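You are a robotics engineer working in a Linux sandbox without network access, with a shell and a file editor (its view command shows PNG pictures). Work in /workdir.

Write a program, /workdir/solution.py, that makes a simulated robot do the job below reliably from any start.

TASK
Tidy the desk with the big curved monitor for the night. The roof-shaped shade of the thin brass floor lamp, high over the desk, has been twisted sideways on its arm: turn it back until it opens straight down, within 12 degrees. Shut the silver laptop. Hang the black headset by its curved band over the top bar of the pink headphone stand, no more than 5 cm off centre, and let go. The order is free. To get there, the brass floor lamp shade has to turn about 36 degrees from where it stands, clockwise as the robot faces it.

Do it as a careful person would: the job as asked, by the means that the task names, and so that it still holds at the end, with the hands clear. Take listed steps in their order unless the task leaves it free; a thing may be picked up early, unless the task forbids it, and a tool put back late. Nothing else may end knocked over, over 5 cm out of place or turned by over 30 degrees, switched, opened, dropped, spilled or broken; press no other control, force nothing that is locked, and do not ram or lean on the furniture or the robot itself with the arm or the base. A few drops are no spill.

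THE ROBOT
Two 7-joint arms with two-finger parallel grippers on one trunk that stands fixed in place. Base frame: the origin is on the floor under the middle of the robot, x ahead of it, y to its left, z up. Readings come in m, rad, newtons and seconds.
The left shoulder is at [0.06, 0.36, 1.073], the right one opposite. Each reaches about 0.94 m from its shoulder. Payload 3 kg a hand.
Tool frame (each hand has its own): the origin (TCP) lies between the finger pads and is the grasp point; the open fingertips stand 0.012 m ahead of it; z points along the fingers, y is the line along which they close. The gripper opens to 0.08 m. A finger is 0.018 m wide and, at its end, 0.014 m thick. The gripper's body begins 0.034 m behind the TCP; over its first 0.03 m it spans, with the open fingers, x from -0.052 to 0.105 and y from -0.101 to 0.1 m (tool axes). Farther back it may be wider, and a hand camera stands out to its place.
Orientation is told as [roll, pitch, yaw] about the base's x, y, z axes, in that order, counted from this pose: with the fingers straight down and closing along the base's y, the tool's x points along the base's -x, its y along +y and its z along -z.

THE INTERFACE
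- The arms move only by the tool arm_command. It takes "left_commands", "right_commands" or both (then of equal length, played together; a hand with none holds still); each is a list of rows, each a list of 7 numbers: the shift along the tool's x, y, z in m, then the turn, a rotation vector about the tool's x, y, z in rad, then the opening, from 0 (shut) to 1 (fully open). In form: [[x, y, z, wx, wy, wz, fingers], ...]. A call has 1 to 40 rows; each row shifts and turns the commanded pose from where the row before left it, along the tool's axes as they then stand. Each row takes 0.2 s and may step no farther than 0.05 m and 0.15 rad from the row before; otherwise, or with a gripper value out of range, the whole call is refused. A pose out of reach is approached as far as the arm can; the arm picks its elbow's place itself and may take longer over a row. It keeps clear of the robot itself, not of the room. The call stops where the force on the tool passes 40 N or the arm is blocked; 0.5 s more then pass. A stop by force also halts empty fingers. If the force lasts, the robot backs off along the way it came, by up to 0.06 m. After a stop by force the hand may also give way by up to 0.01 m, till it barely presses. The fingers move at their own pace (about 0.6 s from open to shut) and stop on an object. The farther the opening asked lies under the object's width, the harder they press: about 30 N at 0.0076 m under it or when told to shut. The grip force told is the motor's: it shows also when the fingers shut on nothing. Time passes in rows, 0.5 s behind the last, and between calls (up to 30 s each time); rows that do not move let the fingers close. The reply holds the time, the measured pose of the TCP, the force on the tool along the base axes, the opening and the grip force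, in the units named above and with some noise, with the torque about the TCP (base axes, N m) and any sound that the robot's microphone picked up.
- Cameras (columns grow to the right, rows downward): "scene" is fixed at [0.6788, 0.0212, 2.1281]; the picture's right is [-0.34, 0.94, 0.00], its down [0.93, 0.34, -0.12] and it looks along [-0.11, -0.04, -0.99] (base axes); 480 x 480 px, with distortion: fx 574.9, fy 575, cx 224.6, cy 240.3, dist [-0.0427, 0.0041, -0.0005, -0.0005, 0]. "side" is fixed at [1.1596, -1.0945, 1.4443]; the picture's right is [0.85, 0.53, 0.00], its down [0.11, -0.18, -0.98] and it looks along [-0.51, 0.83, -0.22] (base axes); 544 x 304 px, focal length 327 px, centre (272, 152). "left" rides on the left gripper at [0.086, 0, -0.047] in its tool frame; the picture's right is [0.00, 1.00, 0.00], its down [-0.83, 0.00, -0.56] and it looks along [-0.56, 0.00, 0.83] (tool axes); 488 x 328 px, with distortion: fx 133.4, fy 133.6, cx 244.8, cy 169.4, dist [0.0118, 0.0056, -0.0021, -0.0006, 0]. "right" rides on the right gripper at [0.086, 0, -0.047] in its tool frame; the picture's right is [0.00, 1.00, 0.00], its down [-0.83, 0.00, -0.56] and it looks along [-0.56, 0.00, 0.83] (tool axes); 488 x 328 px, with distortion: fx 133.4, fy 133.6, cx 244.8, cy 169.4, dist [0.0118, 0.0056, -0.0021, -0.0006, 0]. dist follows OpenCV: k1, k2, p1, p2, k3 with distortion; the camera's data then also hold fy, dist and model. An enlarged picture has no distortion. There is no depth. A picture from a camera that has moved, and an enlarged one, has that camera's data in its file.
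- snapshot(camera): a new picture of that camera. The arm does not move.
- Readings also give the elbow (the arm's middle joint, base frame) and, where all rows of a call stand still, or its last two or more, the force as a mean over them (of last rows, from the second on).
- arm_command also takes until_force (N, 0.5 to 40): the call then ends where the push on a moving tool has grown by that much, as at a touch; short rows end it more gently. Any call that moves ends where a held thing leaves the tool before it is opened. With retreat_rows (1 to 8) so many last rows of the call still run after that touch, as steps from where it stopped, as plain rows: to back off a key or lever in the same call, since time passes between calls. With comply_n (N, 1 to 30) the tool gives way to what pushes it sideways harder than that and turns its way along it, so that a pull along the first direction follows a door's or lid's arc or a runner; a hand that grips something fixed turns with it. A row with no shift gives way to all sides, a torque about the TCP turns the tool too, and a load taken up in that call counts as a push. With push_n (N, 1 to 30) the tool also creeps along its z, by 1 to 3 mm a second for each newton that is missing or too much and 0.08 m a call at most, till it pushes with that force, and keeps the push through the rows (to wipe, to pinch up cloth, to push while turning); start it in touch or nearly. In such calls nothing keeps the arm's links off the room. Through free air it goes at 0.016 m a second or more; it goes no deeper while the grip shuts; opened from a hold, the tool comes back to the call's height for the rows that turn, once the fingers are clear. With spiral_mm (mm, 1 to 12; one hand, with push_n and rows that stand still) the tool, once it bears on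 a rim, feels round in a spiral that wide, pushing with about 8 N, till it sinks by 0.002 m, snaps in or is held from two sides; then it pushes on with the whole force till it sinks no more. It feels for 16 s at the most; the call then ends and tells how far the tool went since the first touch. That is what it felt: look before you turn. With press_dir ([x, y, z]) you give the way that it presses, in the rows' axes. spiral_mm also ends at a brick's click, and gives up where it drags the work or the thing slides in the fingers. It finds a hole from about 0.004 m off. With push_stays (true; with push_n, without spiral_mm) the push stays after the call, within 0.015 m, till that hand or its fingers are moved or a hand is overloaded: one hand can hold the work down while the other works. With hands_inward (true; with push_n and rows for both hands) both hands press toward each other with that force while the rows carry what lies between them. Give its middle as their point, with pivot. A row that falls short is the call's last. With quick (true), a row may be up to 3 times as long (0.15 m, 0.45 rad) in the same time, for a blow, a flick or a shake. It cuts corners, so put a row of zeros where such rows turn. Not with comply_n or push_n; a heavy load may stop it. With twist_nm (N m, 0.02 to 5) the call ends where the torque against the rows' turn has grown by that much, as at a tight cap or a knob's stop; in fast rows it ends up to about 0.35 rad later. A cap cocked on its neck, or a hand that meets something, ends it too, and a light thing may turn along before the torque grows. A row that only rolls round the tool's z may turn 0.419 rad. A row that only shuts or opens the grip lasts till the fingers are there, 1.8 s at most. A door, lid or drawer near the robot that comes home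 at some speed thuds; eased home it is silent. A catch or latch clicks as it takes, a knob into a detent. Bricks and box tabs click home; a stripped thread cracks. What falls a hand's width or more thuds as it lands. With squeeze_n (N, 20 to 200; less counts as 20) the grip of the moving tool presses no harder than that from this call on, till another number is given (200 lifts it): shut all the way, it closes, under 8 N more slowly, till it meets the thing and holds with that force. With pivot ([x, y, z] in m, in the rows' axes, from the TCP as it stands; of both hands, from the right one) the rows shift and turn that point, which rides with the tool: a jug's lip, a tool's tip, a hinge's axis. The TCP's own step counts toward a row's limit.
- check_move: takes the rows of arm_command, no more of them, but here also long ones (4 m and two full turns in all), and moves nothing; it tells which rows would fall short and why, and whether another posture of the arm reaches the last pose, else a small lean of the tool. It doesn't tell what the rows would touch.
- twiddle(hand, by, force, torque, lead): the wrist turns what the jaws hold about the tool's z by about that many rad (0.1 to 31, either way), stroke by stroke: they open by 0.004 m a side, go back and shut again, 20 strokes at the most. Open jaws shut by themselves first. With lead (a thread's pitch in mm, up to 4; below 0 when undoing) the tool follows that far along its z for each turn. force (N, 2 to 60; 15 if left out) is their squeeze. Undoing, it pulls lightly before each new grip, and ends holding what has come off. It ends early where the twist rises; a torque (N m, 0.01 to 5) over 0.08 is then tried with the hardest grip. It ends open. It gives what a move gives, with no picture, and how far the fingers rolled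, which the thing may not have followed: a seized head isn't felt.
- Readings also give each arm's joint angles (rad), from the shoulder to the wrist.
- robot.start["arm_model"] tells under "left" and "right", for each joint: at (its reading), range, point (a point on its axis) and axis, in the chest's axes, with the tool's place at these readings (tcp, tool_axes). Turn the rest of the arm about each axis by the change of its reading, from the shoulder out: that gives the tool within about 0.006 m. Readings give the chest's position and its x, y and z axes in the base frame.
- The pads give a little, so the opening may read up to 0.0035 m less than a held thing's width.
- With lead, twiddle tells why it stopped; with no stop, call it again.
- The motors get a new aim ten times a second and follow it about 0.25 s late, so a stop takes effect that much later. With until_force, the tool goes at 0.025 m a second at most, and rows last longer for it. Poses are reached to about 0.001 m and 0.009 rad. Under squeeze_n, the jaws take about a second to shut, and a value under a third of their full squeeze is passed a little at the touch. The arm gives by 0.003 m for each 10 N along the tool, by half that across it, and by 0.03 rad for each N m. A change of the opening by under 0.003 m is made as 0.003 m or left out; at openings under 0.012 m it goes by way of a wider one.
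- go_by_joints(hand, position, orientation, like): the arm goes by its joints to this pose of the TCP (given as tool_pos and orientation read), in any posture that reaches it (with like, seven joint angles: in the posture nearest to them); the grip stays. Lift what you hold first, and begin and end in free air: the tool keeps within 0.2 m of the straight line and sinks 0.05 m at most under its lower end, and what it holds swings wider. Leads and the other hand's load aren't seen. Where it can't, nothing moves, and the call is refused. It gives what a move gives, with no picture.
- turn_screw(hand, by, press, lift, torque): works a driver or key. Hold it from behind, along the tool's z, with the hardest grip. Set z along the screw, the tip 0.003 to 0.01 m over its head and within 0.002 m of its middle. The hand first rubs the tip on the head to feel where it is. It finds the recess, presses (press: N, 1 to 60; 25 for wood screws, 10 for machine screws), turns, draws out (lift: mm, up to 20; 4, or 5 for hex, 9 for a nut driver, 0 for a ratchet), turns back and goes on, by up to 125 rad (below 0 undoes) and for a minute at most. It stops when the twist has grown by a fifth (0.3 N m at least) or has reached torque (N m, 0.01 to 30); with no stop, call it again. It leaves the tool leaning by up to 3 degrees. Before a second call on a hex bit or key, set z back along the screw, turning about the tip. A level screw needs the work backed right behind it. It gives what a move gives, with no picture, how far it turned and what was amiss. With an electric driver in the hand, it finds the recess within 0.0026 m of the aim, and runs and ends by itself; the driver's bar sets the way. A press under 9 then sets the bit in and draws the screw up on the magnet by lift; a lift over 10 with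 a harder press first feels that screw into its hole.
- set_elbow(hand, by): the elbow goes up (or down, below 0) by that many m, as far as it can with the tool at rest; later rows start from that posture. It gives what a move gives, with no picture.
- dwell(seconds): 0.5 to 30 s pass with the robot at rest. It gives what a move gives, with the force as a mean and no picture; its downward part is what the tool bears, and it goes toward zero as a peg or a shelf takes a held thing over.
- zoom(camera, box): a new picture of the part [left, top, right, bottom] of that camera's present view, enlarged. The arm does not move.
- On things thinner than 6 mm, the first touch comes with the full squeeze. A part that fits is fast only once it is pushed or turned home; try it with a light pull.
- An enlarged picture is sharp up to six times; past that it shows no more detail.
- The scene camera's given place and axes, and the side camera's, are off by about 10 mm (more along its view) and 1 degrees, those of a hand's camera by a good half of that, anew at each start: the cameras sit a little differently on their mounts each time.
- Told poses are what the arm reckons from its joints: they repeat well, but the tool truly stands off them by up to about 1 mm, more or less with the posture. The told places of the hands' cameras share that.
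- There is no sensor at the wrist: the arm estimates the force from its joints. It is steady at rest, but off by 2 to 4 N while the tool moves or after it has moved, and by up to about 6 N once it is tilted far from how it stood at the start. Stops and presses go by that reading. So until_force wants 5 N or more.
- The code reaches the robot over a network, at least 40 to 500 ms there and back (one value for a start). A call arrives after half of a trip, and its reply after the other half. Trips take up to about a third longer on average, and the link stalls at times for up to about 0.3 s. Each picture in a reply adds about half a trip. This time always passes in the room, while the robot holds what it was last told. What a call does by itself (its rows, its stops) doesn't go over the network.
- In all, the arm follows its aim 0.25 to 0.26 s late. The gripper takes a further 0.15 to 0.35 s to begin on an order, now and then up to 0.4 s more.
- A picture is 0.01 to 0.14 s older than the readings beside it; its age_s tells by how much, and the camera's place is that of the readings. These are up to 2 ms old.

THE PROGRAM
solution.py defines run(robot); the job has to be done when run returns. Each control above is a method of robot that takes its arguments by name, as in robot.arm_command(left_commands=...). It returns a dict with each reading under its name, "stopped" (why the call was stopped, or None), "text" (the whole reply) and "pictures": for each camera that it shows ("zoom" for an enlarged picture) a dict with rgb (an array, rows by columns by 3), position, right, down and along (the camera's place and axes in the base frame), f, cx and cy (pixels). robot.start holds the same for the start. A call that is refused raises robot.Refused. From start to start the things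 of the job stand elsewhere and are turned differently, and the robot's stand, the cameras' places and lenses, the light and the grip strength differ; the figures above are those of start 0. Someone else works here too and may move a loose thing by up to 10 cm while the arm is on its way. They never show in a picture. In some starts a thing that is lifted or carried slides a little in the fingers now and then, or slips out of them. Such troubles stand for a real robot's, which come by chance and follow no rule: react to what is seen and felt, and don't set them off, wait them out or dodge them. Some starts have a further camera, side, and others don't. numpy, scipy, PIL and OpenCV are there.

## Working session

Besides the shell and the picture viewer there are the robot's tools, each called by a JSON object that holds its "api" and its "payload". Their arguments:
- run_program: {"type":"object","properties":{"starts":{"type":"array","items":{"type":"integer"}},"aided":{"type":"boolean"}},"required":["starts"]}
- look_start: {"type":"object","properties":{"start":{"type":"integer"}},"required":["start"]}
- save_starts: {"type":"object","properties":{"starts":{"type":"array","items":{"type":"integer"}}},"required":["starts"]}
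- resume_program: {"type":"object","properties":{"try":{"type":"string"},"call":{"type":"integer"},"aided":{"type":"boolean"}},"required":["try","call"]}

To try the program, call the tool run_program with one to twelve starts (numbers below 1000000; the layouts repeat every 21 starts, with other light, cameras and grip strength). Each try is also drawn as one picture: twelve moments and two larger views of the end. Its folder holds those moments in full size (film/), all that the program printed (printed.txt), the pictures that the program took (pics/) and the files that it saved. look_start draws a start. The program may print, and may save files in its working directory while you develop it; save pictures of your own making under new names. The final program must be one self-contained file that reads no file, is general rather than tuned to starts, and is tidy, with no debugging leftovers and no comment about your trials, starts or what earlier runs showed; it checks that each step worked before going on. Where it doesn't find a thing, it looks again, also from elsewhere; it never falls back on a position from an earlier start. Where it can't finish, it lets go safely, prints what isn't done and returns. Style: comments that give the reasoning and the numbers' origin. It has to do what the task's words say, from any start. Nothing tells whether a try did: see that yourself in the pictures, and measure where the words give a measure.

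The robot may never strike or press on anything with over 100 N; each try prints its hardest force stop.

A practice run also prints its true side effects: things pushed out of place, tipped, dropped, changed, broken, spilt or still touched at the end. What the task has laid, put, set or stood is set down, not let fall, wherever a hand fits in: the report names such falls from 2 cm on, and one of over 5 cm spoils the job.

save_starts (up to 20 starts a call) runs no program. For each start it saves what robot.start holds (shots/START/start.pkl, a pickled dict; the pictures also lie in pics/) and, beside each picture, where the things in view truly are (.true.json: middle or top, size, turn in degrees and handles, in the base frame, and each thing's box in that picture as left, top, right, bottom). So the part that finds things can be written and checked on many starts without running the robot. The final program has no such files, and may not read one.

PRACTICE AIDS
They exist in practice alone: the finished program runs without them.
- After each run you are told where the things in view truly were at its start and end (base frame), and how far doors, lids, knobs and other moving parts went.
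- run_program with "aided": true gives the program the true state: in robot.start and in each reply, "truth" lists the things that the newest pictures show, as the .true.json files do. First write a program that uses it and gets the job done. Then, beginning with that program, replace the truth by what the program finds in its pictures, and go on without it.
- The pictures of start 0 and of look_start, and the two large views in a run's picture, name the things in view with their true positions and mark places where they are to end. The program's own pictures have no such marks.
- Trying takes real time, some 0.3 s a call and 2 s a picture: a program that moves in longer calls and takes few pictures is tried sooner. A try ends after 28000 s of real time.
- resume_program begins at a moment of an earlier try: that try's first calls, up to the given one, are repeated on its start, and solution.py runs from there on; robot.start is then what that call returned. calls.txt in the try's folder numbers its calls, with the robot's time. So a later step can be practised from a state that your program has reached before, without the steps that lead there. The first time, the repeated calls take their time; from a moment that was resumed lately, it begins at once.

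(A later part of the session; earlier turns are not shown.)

View /workdir/runs/007_start12/film.png

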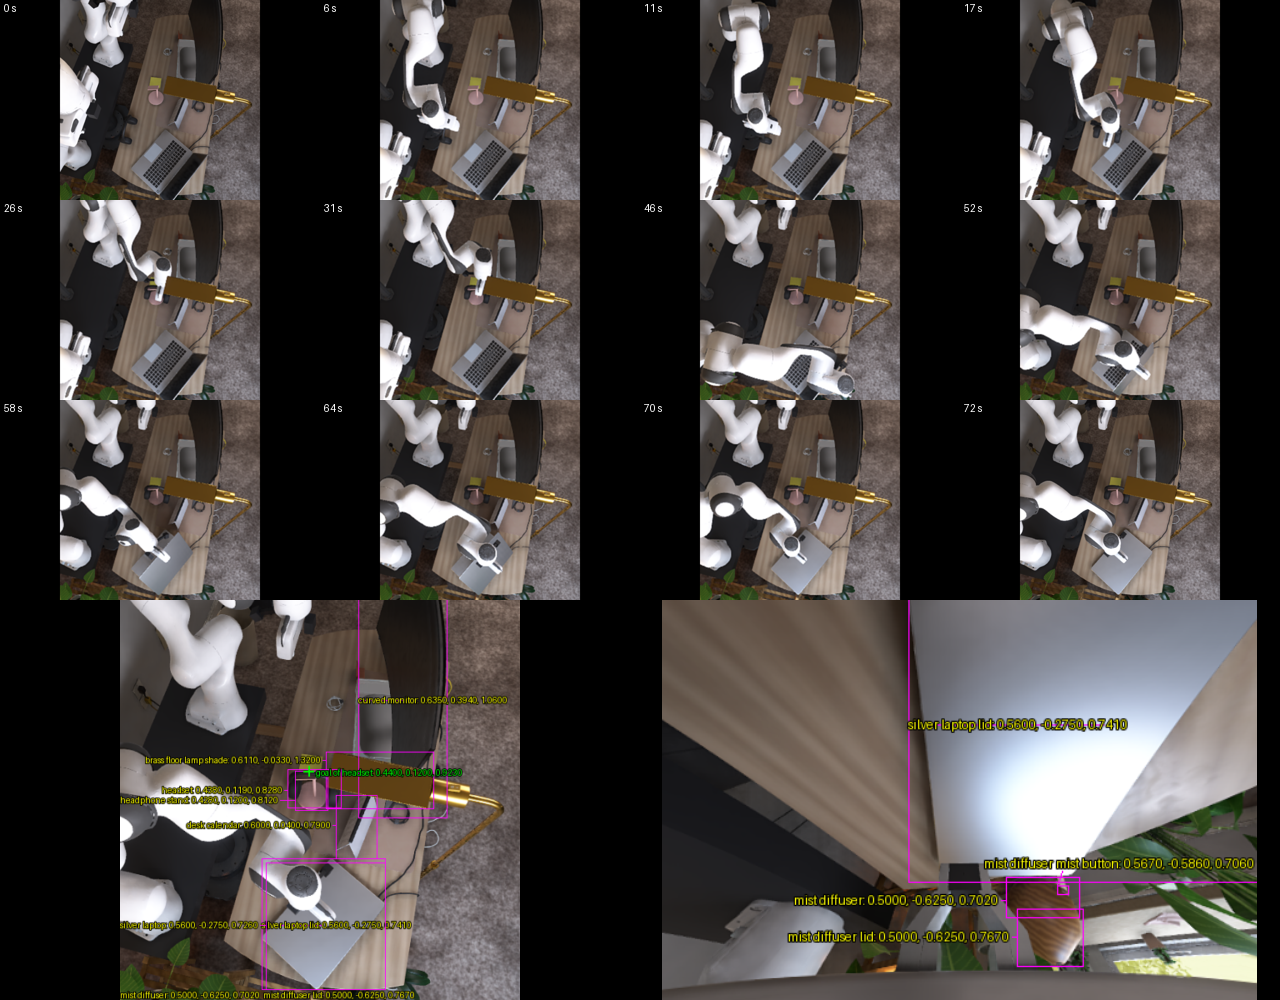

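```bash
cd /workdir; ls; cat lib_dev.py; cat e3.py; cat e5.py
```

```text
e1.py
e2.py
e3.py
e4.py
e5.py
evid.py
fitdev.py
lib_dev.py
m1.pkl
m1.py
mk.sh
off.py
pics
runs
shots
solution.py
start0
tile.py
view
import numpy as np, cv2, pickle
from scipy.spatial.transform import Rotation as Rot
R0 = np.diag([-1., 1., -1.])
D = np.radians
import builtins
_log=open('log.txt','w')
def print(*a): builtins.print(*a,file=_log,flush=True)
def rpy(r, p, y):
    return Rot.from_euler('xyz', [r, p, y], degrees=True).as_matrix() @ R0
def project(pic, P):
    q = (np.atleast_2d(P) - pic['position']) @ np.array([pic['right'], pic['down'], pic['along']]).T
    return np.c_[pic['f']*q[:,0]/q[:,2]+pic['cx'], pic['f']*q[:,1]/q[:,2]+pic['cy']]
class Arm:
    def __init__(s, robot, hand, shared):
        s.robot, s.hand, s.sh = robot, hand, shared
        s.open = min(1.0, shared['r'][hand+'_finger_gap']/0.08)
    def get(s, k): return np.array(s.sh['r'][s.hand+'_'+k])
    @property
    def p(s): return s.get('tool_pos')
    @property
    def R(s): return Rot.from_euler('xyz', s.get('orientation')).as_matrix() @ R0
    def rows(s, poses, step=0.04, turn=0.14):
        p, R = s.p, s.R; rows = []
        for p1, R1 in poses:
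            p1 = np.array(p1, float)
            w = Rot.from_matrix(R.T @ R1).as_rotvec()
            n = int(max(1, np.ceil(np.linalg.norm(p1-p)/step), np.ceil(np.linalg.norm(w)/turn)))
            d = (p1-p)/n; dR = Rot.from_rotvec(w/n).as_matrix()
            for _ in range(n):
                rows.append([*map(float, R.T@d), *map(float, w/n), float(s.open)]); R = R@dR
            p = p1
        return rows
    def cmd(s, rows, **kw):
        for i in range(0, len(rows), 40):
            r = s.robot.arm_command(**{s.hand+'_commands': rows[i:i+40]}, **kw); s.sh['r'] = r
            if r['stopped']: print('STOPPED', r['stopped']); break
        return r
    def path(s, poses, step=0.04, turn=0.14, **kw):
        r = s.cmd(s.rows(poses, step, turn), **kw)
        e = np.linalg.norm(s.p-poses[-1][0]); a = np.linalg.norm(Rot.from_matrix(s.R.T@poses[-1][1]).as_rotvec())
        print(s.hand, 't', r['time'], 'p', s.p, 'err %.4f %.3f'%(e, a), 'F', s.get('contact_force'), 'M', s.get('moment'), 'gap', s.get('finger_gap'), 'q', list(map(float,s.get('joint angles').round(2))))
        return r
    def move(s, p, R=None, **kw):
        return s.path([(np.array(p, float), s.R if R is None else R)], **kw)
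    def grip(s, o, n=1, **kw):
        s.open = o
        r = s.cmd([[0,0,0,0,0,0,o]]*n, **kw)
        print(s.hand, 'grip', s.get('finger_gap'), s.get('grasp_force'), 'F', s.get('contact_force'), 'M', s.get('moment'), s.p)
        return r
    def snap(s):
        return s.robot.snapshot(camera=s.hand)['pictures'][s.hand]
    def look(s, P, size):
        return look(s.robot, s.hand, P, size, s.cam())
    def cam(s):
        R, p = s.R, s.p
        return dict(position=p+R@[0.086,0,-0.047], right=R@[0,1,0], down=R@[-0.8273,0,-0.5617], along=R@[-0.5617,0,0.8273], f=133.4, cx=244.8, cy=169.4, wh=(488,328))
def look(robot, name, P, size, pic=None):
    if pic is None: pic = robot.start['pictures'][name]
    W, H = pic['wh'] if 'wh' in pic else pic['rgb'].shape[1::-1]
    P = np.array(P, float)
    u = project(pic, P + size/2*np.vstack([np.eye(3), -np.eye(3)]))
    box = [max(0, u[:,0].min()), max(0, u[:,1].min()), min(W, u[:,0].max()), min(H, u[:,1].max())]
    try:
        return robot.zoom(camera=name, box=[int(b) for b in box])['pictures']['zoom']
    except robot.Refused as e:
        print('zoom refused', box, e)
def truth(r):
    return {t['name']: t for t in r['truth']}
def show(r, names=('headset','headphone stand')):
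    for t in r.get('truth',[]):
        if t['name'] in names: print('   ',t['name'],t['centre'],t.get('yaw'),t.get('tilt'),t.get('foot_top_z'),t.get('now'),t.get('pivot'))
def lamp(robot,L,T):
    pv=np.array(T['brass floor lamp shade']['pivot']); ax=pv+[-0.196,0,0]
    def pose(ang,depth):
        Rx=Rot.from_rotvec([D(ang),0,0]).as_matrix()
        return ax+[depth,0,0]+Rx@[0,0.0543-0.022*0.743,-0.0105+0.022*0.669], Rx@Rot.from_rotvec([D(48),0,0]).as_matrix()@rpy(0,-90,0)
    L.open=0.5
    L.move(*pose(-36,-0.09)); L.snap()
    L.move(*pose(-36,0.012),step=0.015); L.snap()
    L.grip(0,squeeze_n=40); show(robot.snapshot(camera='left'),('brass floor lamp shade',))
    for a in range(-30,1,6):
        L.path([pose(a-3,0.012),pose(a,0.012)]); show(L.sh['r'],('brass floor lamp shade',))
    L.grip(0.3); show(L.sh['r'],('brass floor lamp shade',))
    L.move(*pose(0,-0.1),step=0.02); show(robot.snapshot(camera='left'),('brass floor lamp shade',))
    L.open=1
    L.move([0.33,0.25,1.2],rpy(0,0,0))
def headset(robot,L,T,dy=0.0):
    c=np.array(T['headset']['centre']); yaw=T['headset']['yaw']; st=np.array(T['headphone stand']['centre'])
    yaw=(yaw+45)%180-45
    u=np.array([-np.sin(D(yaw)),np.cos(D(yaw)),0])
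    g=np.array([c[0],c[1],0.72+0.1775-0.008])-0.032*u
    L.move(g+[0,0,0.10], rpy(0,0,yaw-90))
    L.move(g,step=0.02)
    L.grip(0,squeeze_n=40); show(robot.snapshot(camera='left'))
    z=g[2]+0.032
    L.move([g[0],g[1],z],step=0.01)
    x=st[0]+0.0095+0.032
    L.path([([x,st[1]-0.12,z],rpy(0,0,0)),([x,st[1]+dy,z],rpy(0,0,0))],step=0.02)
    show(robot.snapshot(camera='left')); L.look([st[0],st[1],0.86],0.15)
    look(robot,'side',st,0.25)
    L.move(L.p-[0,0,0.026],step=0.002,until_force=5); show(L.sh['r']); print(L.sh['r']['text'][:300])
    look(robot,'side',st,0.25)
    L.grip(0.3); show(robot.snapshot(camera='left'))
    L.grip(0.8); show(L.sh['r']); L.move(L.p+[0,0,0.08],step=0.02)
    for k in range(3):
        show(robot.snapshot(camera='left')); robot.dwell(seconds=10)
    look(robot,'side',st,0.25); L.look([st[0],st[1],0.84],0.2)
    L.move([0.35,0.35,1.2])
def laptop(robot,A,T):
    t=T['silver laptop lid']; pv=np.array(t['pivot']); a=np.array(t['axis']); a/=np.linalg.norm(a); f=np.cross([0,0,1],a); up=np.array([0,0,1.])
    yaw=np.degrees(np.arctan2(-f[1],-f[0]))
    def pose(ang,r=0.20,back=0.014):
        d=f*np.cos(D(ang))+up*np.sin(D(ang)); n=-f*np.sin(D(ang))+up*np.cos(D(ang))
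        R=rpy(0,-15*np.clip(ang/104,0,1),yaw)
        return pv+r*d+back*n-0.008*R[:,2],R
    A.open=0
    p,R=pose(104,back=0.04)
    A.move(p+[0,0,0.08],R); A.snap(); A.move(p,R,step=0.02); A.snap()
    for k in range(104,8,-16):
        A.path([pose(b) for b in range(k,k-16,-4)]); show(A.sh['r'],('silver laptop lid',))
    A.snap()
    A.move(A.p-[0,0,0.06],step=0.003,until_force=25); show(A.sh['r'],('silver laptop lid',)); print(A.sh['r']['text'][:200])
    A.move(A.p+[0,0,0.15]); r=robot.snapshot(camera='right'); show(r,('silver laptop lid',))
def run(robot):
    sh = {'r': robot.start}
    L, Rr = Arm(robot,'left',sh), Arm(robot,'right',sh)
    T=truth(robot.start)
    Rr.move([0.33,-0.40,1.35], rpy(0,0,0))
    lamp(robot,L,T); headset(robot,L,T); laptop(robot,Rr,T)
    r=robot.snapshot(camera='scene'); show(r)
    for t in r['truth']: print(t)
def hs(robot,L,tag,snap=True):
    r=robot.snapshot(camera='left') if snap else L.sh['r']
    T=truth(r); t=T.get('headset'); s=T.get('headphone stand')
    print('HS',tag,t and (t['centre'],t['yaw'],t['tilt'],'inhand',(L.R.T@(np.array(t['centre'])-L.p)).round(3).tolist()),s and s['centre'],L.get('finger_gap'))
    return T
def headset(robot,L,T):
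    for k in range(3):
        c=np.array(T['headset']['centre']); yaw=T['headset']['yaw']; st=np.array(T['headphone stand']['centre'])
        ty=(yaw-90+135)%180-135
        u=np.array([np.cos(D(ty)),np.sin(D(ty)),0])
        g=np.array([c[0],c[1],0.72+0.1775-0.006])+0.028*u
        L.move(g+[0,0,0.10], rpy(0,0,ty))
        T={**T,**hs(robot,L,'above')}
        if np.linalg.norm(np.array(T['headset']['centre'])-c)<0.003: break
    L.move(g,step=0.02); hs(robot,L,'at')
    L.grip(0,squeeze_n=200); hs(robot,L,'shut')
    z=g[2]+0.032
    L.move([g[0],g[1],z],step=0.01); hs(robot,L,'lift')
    x=st[0]+0.0095+0.028
    L.move([x,min(c[1],st[1]-0.14),z],rpy(0,0,0),step=0.02); hs(robot,L,'stage')
    L.move([x,st[1],z],step=0.02); hs(robot,L,'over')
    L.move(L.p-[0,0,0.026],step=0.002,until_force=6); hs(robot,L,'down')
    L.grip(0.3); L.grip(0.8); L.move(L.p+[0,0,0.08],step=0.02); hs(robot,L,'end')
    L.move([0.33,0.35,1.2])
def laptop(robot,A,T):
    t=T['silver laptop lid']; pv=np.array(t['pivot']); a=np.array([np.sin(D(28)),np.cos(D(28)),0]); f=np.cross([0,0,1],a); up=np.array([0,0,1.])
    def ax(ang): return f*np.cos(D(ang))+up*np.sin(D(ang)), -f*np.sin(D(ang))+up*np.cos(D(ang))
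    def pose(ang,r=0.212,lead=8):
        d,n=ax(ang); d2,n2=ax(ang-lead)
        return pv+r*d+0.003*n, np.c_[np.cross(n2,-d2),n2,-d2]
    def st(tag):
        l=truth(A.sh['r'])['silver laptop lid']; print('LID',tag,l['now'],((l['pivot']-pv)*1000).round(),A.get('contact_force'),A.get('finger_gap'),A.sh['r']['stopped'])
    A.open=0.5
    p,R=pose(104.1,0.26,14)
    A.path([([0.45,pv[1]-0.08,1.2],rpy(0,0,-60)),(p-[0.04,0,-0.03],rpy(0,0,-118)),(p,R)]); A.move(*pose(104.1),step=0.015)
    A.grip(0,squeeze_n=200); robot.snapshot(camera='right'); st('grip')
    A.cmd([[0,0,0,0,0,0,0]]*3,push_n=20); st('push')
    for k in (104,78):
        A.path([pose(b,lead=8*(b-52)/52) for b in range(k-1,k-27,-1)],push_n=20); st('swing')
    A.grip(0.4); st('open')
    A.move(*pose(52,0.255,0)); A.open=0
    R=rpy(0,0,-118)
    def push(ang,r,gap=0):
        d,n=ax(ang); return pv+r*d+(0.006+gap)*n-0.012*f*np.sin(D(ang))+[0,0,0.012],R
    A.path([push(60,0.23,0.02),push(52,0.205,0.015)]); st('behind')
    A.path([push(b,0.19+0.015*b/52) for b in range(52,3,-3)]); st('low')
    A.cmd([[0,0,0,0,0,0,0]]*5,push_n=27); st('home'); print('LID z',A.p)
    A.move(A.p+[0,0,0.1]); st('end')
def run(robot):
    sh = {'r': robot.start}
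    L, A = Arm(robot,'left',sh), Arm(robot,'right',sh)
    T=truth(robot.start)
    A.move([0.30,-0.42,1.35])
    headset(robot,L,T); laptop(robot,A,T)
```

```bash
cd /workdir; cat fitdev.py; cat m1.py; cat off.py; cat tile.py; cat e1.py
```

```text
from off import *
from tile import tile
from scipy.ndimage import map_coordinates
def rotm(v): return Rot.from_rotvec(v).as_matrix()
def ring(r,n=24):
    a=np.arange(n)*2*np.pi/n; return np.c_[r*np.cos(a),r*np.sin(a),np.zeros(n)]
def lathe(profile,n=24): return np.vstack([ring(r,n)+[0,0,z] for r,z in profile])
def box(x,y,z): return np.array([[a,b,c] for a in x for b in y for c in z],float)
def rbox(h,r):
    out=[]
    dirs=np.array([[1,0,0],[0,1,0],[0,0,1],[.707,.707,0],[.707,0,.707],[0,.707,.707],[.577,.577,.577]])
    for s in box([-1,1],[-1,1],[-1,1]): out.append(s*(np.array(h)-r+r*dirs))
    return np.vstack(out)
class V:
    def __init__(s,f,cam,ev):
        s.p=load(f) if isinstance(f,str) else f; s.cam=cam; s.c,s.R=frame(s.p)
        x=np.log(cv2.GaussianBlur(s.p['rgb'].astype(np.float32),(0,0),0.7)+8)
        s.x=x; s.e=ev(x[...,0],x[...,1],x[...,2])
    def proj(s,P,d):
        q=(P-s.c-s.R@d[:3])@(s.R@rotm(d[3:]))
        return s.p['f']*q[:,:2]/q[:,2:]+[s.p['cx']-OFF,s.p['cy']-OFF]
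OFF=0.5
def outline(parts,v,d,step=4):
    uv=v.proj(np.vstack(parts),d); H,W=v.e.shape
    st=np.cumsum([0]+[len(p) for p in parts]); hulls=[]
    for a,b in zip(st,st[1:]): hulls.append(a+cv2.convexHull(uv[a:b].astype(np.float32),returnPoints=False).ravel())
    I,J,T,N,K=[],[],[],[],[]
    for k,h in enumerate(hulls):
        nx=np.roll(h,-1); e=uv[nx]-uv[h]; L=np.linalg.norm(e,axis=1)+1e-9; c=np.r_[0,np.cumsum(L)]
        s=np.arange(step/2,min(c[-1],4000),step); i=np.searchsorted(c,s)-1
        I.append(h[i]);J.append(nx[i]);T.append((s-c[i])/L[i]);N.append(np.c_[e[i,1],-e[i,0]]/L[i,None]);K.append(np.full(len(i),k))
    I,J,T,N,K=map(np.concatenate,(I,J,T,N,K)); P=uv[I]*(1-T[:,None])+uv[J]*T[:,None]
    m=np.zeros((H,W),np.uint8)
    for h in hulls: cv2.fillConvexPoly(m,np.round(uv[h]*8).astype(np.int32),1,shift=3)
    ok=(P>3).all(1)&(P<[W-4,H-4]).all(1)
    o=np.round(P+2.5*N).astype(int).clip(0,[W-1,H-1]); ok&=m[o[:,1],o[:,0]]==0
    return I[ok],J[ok],T[ok],N[ok],P[ok]
def edges(v,P,N,reach,generic):
    s=np.arange(-reach-3,reach+3.1,0.5); Q=P[:,None]+s[None,:,None]*N[:,None]
    samp=lambda im:map_coordinates(im,[Q[...,1],Q[...,0]],order=1,mode='nearest')
    def diff(a):
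        c=np.c_[np.zeros(len(a)),np.cumsum(a,1)]; i=np.arange(6,len(s)-6)
        return ((c[:,i]-c[:,i-3])-(c[:,i+4]-c[:,i+1]))/3
    g=diff(samp(v.e))
    if generic: g=np.maximum(g,0)+generic*np.sqrt(sum(diff(samp(np.exp(v.x[...,k])/100))**2 for k in range(3)))
    so=s[6:-6]; k=(g*(1-0.5*(so/reach)**2)).argmax(1); return so[k],g[np.arange(len(k)),k]
def fit(items,x0,sig,mounts,reaches=(25,15,10,6,4,3,2,2),cams=('left','right'),msig=[.006]*3+[.01]*3):
    # items: (shape(x)->parts, views, min contrast, generic)
    n=len(x0); z=np.r_[x0,np.concatenate([mounts[c] for c in cams])]; z0=np.r_[x0,np.zeros(6*len(cams))]; S=np.r_[sig,list(msig)*len(cams)]
    md=lambda z,c: z[n+6*cams.index(c):n+6*cams.index(c)+6] if c in cams else mounts[c]
    for reach in reaches:
        obs=[]
        for shape,views,thr,gen in items:
            parts=shape(z[:n]); o=[]
            for v in views:
                I,J,T,N,P=outline(parts,v,md(z,v.cam))
                if len(I)==0: continue
                s,g=edges(v,P,N,reach,gen if reach<5 else 0); k=g>thr
                o.append((v,I[k],J[k],T[k,None],N[k],(P+s[:,None]*N)[k]))
            obs.append((shape,o))
        def res(z):
            out=[]
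            for shape,o in obs:
                X=np.vstack(shape(z[:n]))
                for v,I,J,T,N,E in o:
                    uv=v.proj(X,md(z,v.cam)); out.append(((uv[I]*(1-T)+uv[J]*T-E)*N).sum(1))
            return np.concatenate(out)
        sc=max(0.5,reach/4)
        r=least_squares(lambda z:np.r_[res(z)/sc,3*(z-z0)/S],z,loss='cauchy',x_scale=S,max_nfev=12); z=r.x
        print(reach,len(res(z)),np.median(np.abs(res(z))).round(2),end=' | ')
    print()
    for c in cams: mounts[c]=md(z,c)
    return z[:n]
def draw(shape,x,views,mounts,scale=1):
    ims=[]
    for v in views:
        im=cv2.resize(v.p['rgb'][:,:,::-1],None,fx=scale,fy=scale)
        for u in outline(shape(x),v,mounts[v.cam],4)[4]: cv2.circle(im,tuple(int(round(a)) for a in (u+.5)*scale-.5),0 if scale==1 else 1,(0,255,0),-1)
        ims.append(im)
    return ims
pink=lambda r,g,b:3*((r-g)-0.8*np.abs(g-b))
brass=lambda r,g,b:np.clip(np.minimum(g-b,3*(r-g)+0.2),0,0.7)
dark=lambda r,g,b:-np.clip((r+g+b)/3,3.4,5)
from fitdev import *
import pickle
np.set_printoptions(precision=4,suppress=True,linewidth=200)
f=lambda i:'runs/003_start0/pics/%03d_zoom.png'%i
sv=[V(f(i),'left',pink) for i in (20,25,30,34)]+[V(f(i),'right',pink) for i in (52,56,51)]
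lv=[V(f(i),'left',brass) for i in (6,10,13,17)]
hv=[V(f(i),'left',dark) for i in (21,26,31,35)]+[V(f(i),'right',dark) for i in (51,55)]
def stand(x):
    px,py,pz,yaw,tilt,r,t,po,pr,bx,bz,sl,hl,hw,ht=x[:15]
    parts=[lathe([(r-.002,0),(r,.002),(r,t-.002),(r-.002,t)]), lathe([(pr,t),(pr,.168)],12)+[po,0,0], rbox([hl,hw,ht],.002)@rotm([0,-sl,0]).T+[bx,0,bz]]
    R=rotm([0,0,yaw])@rotm([0,tilt,0]); return [p@R.T+[px,py,pz] for p in parts]
def lamp(x):
    px,py,pz,yaw,ang,L,y0,z0,y1,z1,cr,cl,cx=x[15:28]
    parts=[]
    Rx=rotm([ang,0,0])
    for s in (-1,1):
        a,b=np.array([0,s*y0,z0]),np.array([0,s*y1,z1]); n=np.cross([1,0,0],b-a); n*=0.001/np.linalg.norm(n)
        parts.append(np.array([p+k*n+[dx,0,0] for p in(a,b) for k in(-1,1) for dx in(-L,0)])@Rx.T)
    parts.append(lathe([(cr,cx),(cr,cl)])[:,[2,0,1]])
    parts.append(np.array([[0,0,z0],[0,-y1,z1],[0,y1,z1]])@Rx.T)
    R=rotm([0,0,yaw]); return [p@R.T+[px,py,pz] for p in parts]
def headset(x):
    px,py,pz,yaw,lean,cr,cy,ct,rr,ba,bb,bz,tr=x[28:41]
    parts=[]
    prof=[(cr-rr+rr*np.cos(a),s*(ct-rr+rr*np.sin(a))) for s in(-1,1) for a in np.linspace(0,np.pi/2,4)]
    for s in(-1,1): parts.append(lathe(prof)[:,[0,2,1]]+[0,s*cy,cr])
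    A=np.linspace(0,np.pi,13); rings=[]
    for a in A:
        n=np.array([0,bb*np.cos(a),ba*np.sin(a)]); n/=np.linalg.norm(n); c=np.array([0,ba*np.cos(a),bz+bb*np.sin(a)])
        q=ring(tr,12); rings.append(c+q[:,:1]*[1,0,0]+q[:,1:2]*n)
    rings=[rings[0]-[0,0,bz-2*cr+.005]]+rings+[rings[-1]-[0,0,bz-2*cr+.005]]
    parts+=[np.vstack(r) for r in zip(rings,rings[1:])]
    R=rotm([0,0,yaw])@rotm([0,lean,0]); return [p@R.T+[px,py,pz] for p in parts]
x=np.array([.528,.22,.721,0,0,.052,.009,.012,.005,-.01,.165,.5,.04,.014,.003,  .802,.06,1.31,0,-.628,.18,.002,.035,.052,-.012,.026,.07,.0,  .417,.048,.72,-.157,0,.042,.07,.015,.008,.07,.075,.10,.009])
sig=np.array([.01,.01,.002,.05,.02]+[.005]*6+[.2]+[.005]*3+[.002,.002,.002,.01,.02]+[.01]*8+[.01,.01,.002,.05,.02]+[.005]*8)
mounts={'left':np.zeros(6),'right':np.zeros(6)}
items=[(stand,sv,.1,.5),(lamp,lv,.15,0),(headset,hv,.2,0)]
x=fit(items,x,sig,mounts,reaches=(25,20,15,15,10,10,6,6,4,4,3,3,2,2))
print('stand px,py,pz,yaw,tilt,r,t,po,pr,bx,bz,sl,hl,hw,ht',x[:15]);print('lamp px,py,pz,yaw,ang,L,y0,z0,y1,z1,cr,cl,cx',x[15:28]);print('hs px,py,pz,yaw,lean,cr,cy,ct,rr,ba,bb,bz,tr',x[28:]);print(mounts)
pickle.dump((x,mounts),open('m1.pkl','wb'))
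tile(sum([draw(s,x,v,mounts) for s,v,_,_ in items],[]),'view/a.png',4,488,327)
import numpy as np, cv2, json, glob, os
from scipy.spatial.transform import Rotation as Rot
from scipy.optimize import least_squares
def load(f):
    j=json.load(open(f.replace('.png','.json')))
    p={k:(np.array(v) if isinstance(v,list) else v) for k,v in j.items()}
    p['rgb']=cv2.imread(f)[:,:,::-1].copy(); p['file']=f
    return p
def frame(p, d=np.zeros(6)):
    R=np.array([p['right'],p['down'],p['along']]).T
    U,_,Vt=np.linalg.svd(R); R=U@Vt
    return p['position']+R@d[:3], R@Rot.from_rotvec(d[3:]).as_matrix()
def Kmat(p): return np.array([[p['f'],0,p['cx']],[0,p.get('fy',p['f']),p['cy']],[0,0,1.]])
def norm_pts(p,uv,off=0.0):
    uv=np.array(uv,float).reshape(-1,1,2)+off
    x=cv2.undistortPointsIter(uv,Kmat(p),p.get('dist',np.zeros(5)),None,None,(3,30,1e-9)).reshape(-1,2)
    x=np.c_[x,np.ones(len(x))]
    return x/np.linalg.norm(x,axis=1,keepdims=True)
def proj(p,P,d=np.zeros(6),off=0.0):
    c,R=frame(p,d); q=(np.atleast_2d(P)-c)@R
    return cv2.projectPoints(q.astype(float),np.zeros(3),np.zeros(3),Kmat(p),p.get('dist',np.zeros(5)))[0].reshape(-1,2)-off
def triang(obs,off=0.0):
    A=np.zeros((3,3));b=np.zeros(3)
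    for p,uv,d in obs:
        c,R=frame(p,d); r=R@norm_pts(p,[uv],off)[0]; M=np.eye(3)-np.outer(r,r); A+=M;b+=M@c
    X=np.linalg.solve(A,b)
    return X,[float(np.round(np.linalg.norm(proj(p,X,d,off)[0]-uv),1)) for p,uv,d in obs]
def handeye(pics,off=0.0,verbose=True):
    sift=cv2.SIFT_create(contrastThreshold=0.015)
    F=[]
    for p in pics:
        g=cv2.cvtColor(p['rgb'],cv2.COLOR_RGB2GRAY)
        g=cv2.createCLAHE(2.0,(4,4)).apply(g)
        k,dsc=sift.detectAndCompute(g,None)
        uv=np.array([x.pt for x in k])-0.25
        F.append((norm_pts(p,uv,off),dsc))
    M=[]
    bf=cv2.BFMatcher()
    for i in range(len(pics)):
        for j in range(i):
            if np.linalg.norm(pics[i]['position']-pics[j]['position'])<0.03: continue
            m=[a for a,b in bf.knnMatch(F[i][1],F[j][1],k=2) if a.distance<0.75*b.distance]
            if len(m)<5: continue
            M.append((i,j,F[i][0][[a.queryIdx for a in m]],F[j][0][[a.trainIdx for a in m]]))
    def res(d):
        fr=[frame(p,d) for p in pics]; out=[]
        for i,j,a,b in M:
            ra,rb=a@fr[i][1].T,b@fr[j][1].T; t=fr[j][0]-fr[i][0]; t/=np.linalg.norm(t)
            na,nb=np.cross(t,ra),np.cross(t,rb)
            out.append((na*rb).sum(1)/np.sqrt((na**2).sum(1)+(nb**2).sum(1)+1e-4))
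        return np.concatenate(out)
    d=np.zeros(6)
    for s in (0.02,0.005,0.002,0.001):
        keep=np.abs(res(d))<4*s
        r=least_squares(lambda d:res(d)[keep]/s,d,loss='cauchy',x_scale=0.01); d=r.x
    cov=np.linalg.inv(r.jac.T@r.jac)
    if verbose: print('n',keep.sum(),len(keep),'d',np.round(d*1000,2),'sd',np.round(np.sqrt(np.diag(cov))*1000,2),'med',np.median(np.abs(res(d)[keep]))*1000)
    return d
import sys, cv2, numpy as np
def tile(files, out, cols=3, w=520, h=400, label=True):
    ims=[]
    for f in files:
        im = cv2.imread(f) if isinstance(f,str) else f
        s=min(w/im.shape[1], h/im.shape[0])
        im=cv2.resize(im,None,fx=s,fy=s,interpolation=cv2.INTER_CUBIC if s>1 else cv2.INTER_AREA)
        c=np.zeros((h,w,3),np.uint8); c[:min(h,im.shape[0]),:min(w,im.shape[1])]=im[:h,:w]
        if label and isinstance(f,str): cv2.putText(c,f.replace('runs/','').replace('/pics',''),(3,14),0,0.45,(0,255,255),1)
        ims.append(c)
    while len(ims)%cols: ims.append(np.zeros_like(ims[0]))
    cv2.imwrite(out,np.vstack([np.hstack(ims[i:i+cols]) for i in range(0,len(ims),cols)]))
if __name__=='__main__':
    out=sys.argv[1]; cols=int(sys.argv[2]); w=int(sys.argv[3]); h=int(sys.argv[4])
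    tile(sys.argv[5:],out,cols,w,h)
def run(robot):
    sh = {'r': robot.start}
    L, Rr = Arm(robot,'left',sh), Arm(robot,'right',sh)
    lamp=[0.68,0.06,1.31]; stand=[0.528,0.22,0.82]; hs=[0.417,0.048,0.81]; lap=[0.72,-0.22,0.82]
    Rr.move([0.33,-0.42,1.40], rpy(0,0,0))
    Rr.snap(); Rr.look(lap,0.5)
    for p,o in [([0.42,0.20,1.48],(0,-15,-20)),([0.48,0.06,1.40],(0,-45,0)),([0.50,0.06,1.33],(0,-60,0)),([0.50,0.17,1.30],(0,-60,-35))]:
        L.move(p, rpy(*o)); L.snap(); L.look(lamp,0.24)
    for p,o in [([0.40,0.22,1.10],(0,0,0)),([0.38,0.15,1.0],(0,-10,0)),([0.50,0.36,1.02],(0,0,-75)),([0.50,0.42,0.92],(25*-1,0,0))]:
        R = rpy(*o) if o[0]==0 else rpy(0,-35,-90)
        L.move(p, R); L.snap(); L.look(stand,0.22); L.look(hs,0.24)
    L.move([0.40,0.42,1.15], rpy(0,0,0))
    for p,o in [([0.50,-0.20,1.15],(0,0,-28)),([0.52,-0.12,1.02],(0,-20,-28)),([0.55,-0.40,1.10],(0,-10,40))]:
        Rr.move(p, rpy(*o)); Rr.snap(); Rr.look(lap,0.5)
    Rr.move([0.42,-0.15,1.0], rpy(0,-20,85)); Rr.snap(); Rr.look(hs,0.24); Rr.look(stand,0.22)
    Rr.move([0.44,-0.04,1.08], rpy(0,10,85)); Rr.snap(); Rr.look(hs,0.24); Rr.look(stand,0.22)
```

View /workdir/start0/pics/000_scene.png

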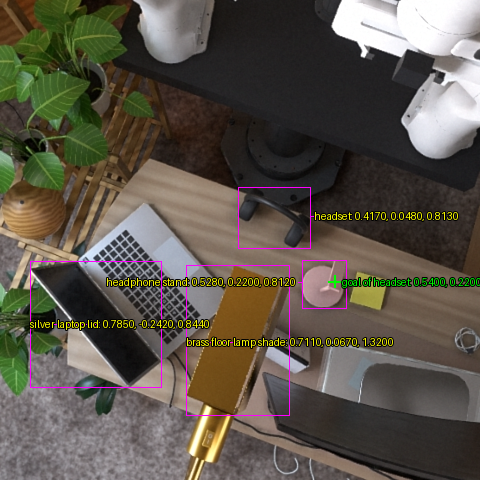

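```bash
cd /workdir; ls runs runs/003_start0/pics | head -120; python3 tile.py view/a.png 2 732 492 shots/0/pics/*left.png shots/0/pics/*right.png shots/7/pics/*left.png shots/7/pics/*right.png; ls shots/0/pics; cat shots/0/pics/*left.true.json | head -c 3000
```

```text
runs:
002_start0
003_start0
004_start0
005_start0
006_start0
006_start1
006_start2
006_start3
006_start4
006_start5
006_start6
006_start7
007_start10
007_start11
007_start12
007_start13
007_start2
007_start4
007_start8
007_start9

runs/003_start0/pics:
000_left.json
000_left.png
000_right.json
000_right.png
000_scene.json
000_scene.png
000_side.json
000_side.png
002_right.json
002_right.png
003_zoom.json
003_zoom.png
005_left.json
005_left.png
006_zoom.json
006_zoom.png
009_left.json
009_left.png
010_zoom.json
010_zoom.png
012_left.json
012_left.png
013_zoom.json
013_zoom.png
015_left.json
015_left.png
017_zoom.json
017_zoom.png
019_left.json
019_left.png
020_zoom.json
020_zoom.png
021_zoom.json
021_zoom.png
024_left.json
024_left.png
025_zoom.json
025_zoom.png
026_zoom.json
026_zoom.png
029_left.json
029_left.png
030_zoom.json
030_zoom.png
031_zoom.json
031_zoom.png
033_left.json
033_left.png
034_zoom.json
034_zoom.png
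035_zoom.json
035_zoom.png
039_right.json
039_right.png
040_zoom.json
040_zoom.png
043_right.json
043_right.png
044_zoom.json
044_zoom.png
046_right.json
046_right.png
047_zoom.json
047_zoom.png
050_right.json
050_right.png
051_zoom.json
051_zoom.png
052_zoom.json
052_zoom.png
054_right.json
054_right.png
055_zoom.json
055_zoom.png
056_zoom.json
056_zoom.png
000_left.json
000_left.png
000_left.true.json
000_right.json
000_right.png
000_right.true.json
000_scene.json
000_scene.png
000_scene.true.json
000_side.json
000_side.png
000_side.true.json
{"time_s": 0.0, "things": [{"name": "brass floor lamp shade", "centre": [0.711, 0.067, 1.32], "moves": "turns", "axis": [1.0, 0.0, 0.0], "pivot": [0.802, 0.06, 1.31], "now": -36.0, "shut_open": [-40.0, 40.0], "box": [203, 222, 238, 273]}, {"name": "silver laptop lid", "centre": [0.785, -0.242, 0.844], "handles": [[0.809, -0.255, 0.952]], "moves": "turns", "axis": [0.47, 0.88, 0.0], "pivot": [0.759, -0.228, 0.736], "now": 104.1, "shut_open": [0.0, 130.0], "box": [152, 159, 216, 203]}, {"name": "headset", "centre": [0.417, 0.048, 0.813], "size": [0.084, 0.171, 0.186], "yaw": -9.0, "tilt": 0, "foot_top_z": [0.72, 0.906], "box": [213, 108, 247, 129]}, {"name": "headphone stand", "centre": [0.528, 0.22, 0.812], "size": [0.104, 0.104, 0.182], "yaw": -90.0, "tilt": 1, "foot_top_z": [0.72, 0.904], "box": [252, 127, 269, 152]}]}
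```

View /workdir/view/a.png

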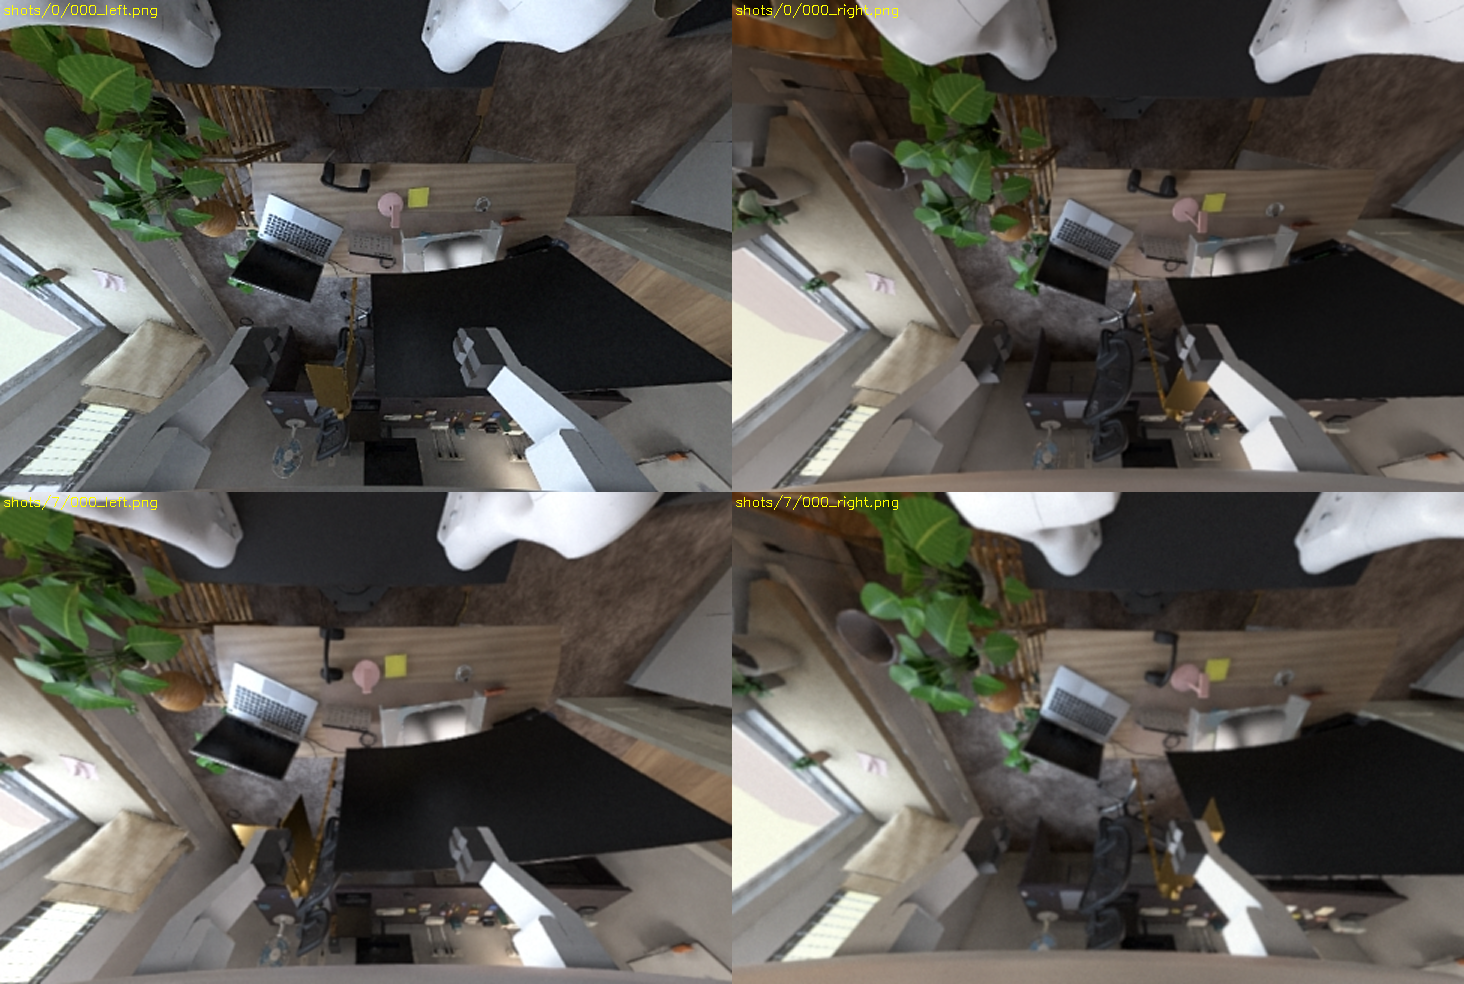

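```bash
cd /workdir; P=runs/003_start0/pics; python3 tile.py view/a.png 2 780 523 $P/003_zoom.png $P/040_zoom.png $P/044_zoom.png $P/047_zoom.png; cat $P/040_zoom.json; ls runs/007_start2 runs/007_start2/pics
```

```text
{"position": [0.4254, -0.161, 1.1978], "right": [0.4689, 0.8833, -0.0005], "down": [0.7324, -0.3885, 0.5592], "along": [0.4937, -0.2626, -0.829], "f": 307.2, "cx": 167.0, "cy": 133.3, "age_s": 0.034}runs/007_start2:
calls.txt
film
film.png
log.txt
pics
printed.txt
solution.py

runs/007_start2/pics:
000_left.json
000_left.png
000_right.json
000_right.png
000_scene.json
000_scene.png
000_side.json
000_side.png
004_left.json
004_left.png
006_left.json
006_left.png
008_left.json
008_left.png
011_left.json
011_left.png
013_left.json
013_left.png
016_left.json
016_left.png
018_left.json
018_left.png
023_left.json
023_left.png
029_right.json
029_right.png
```

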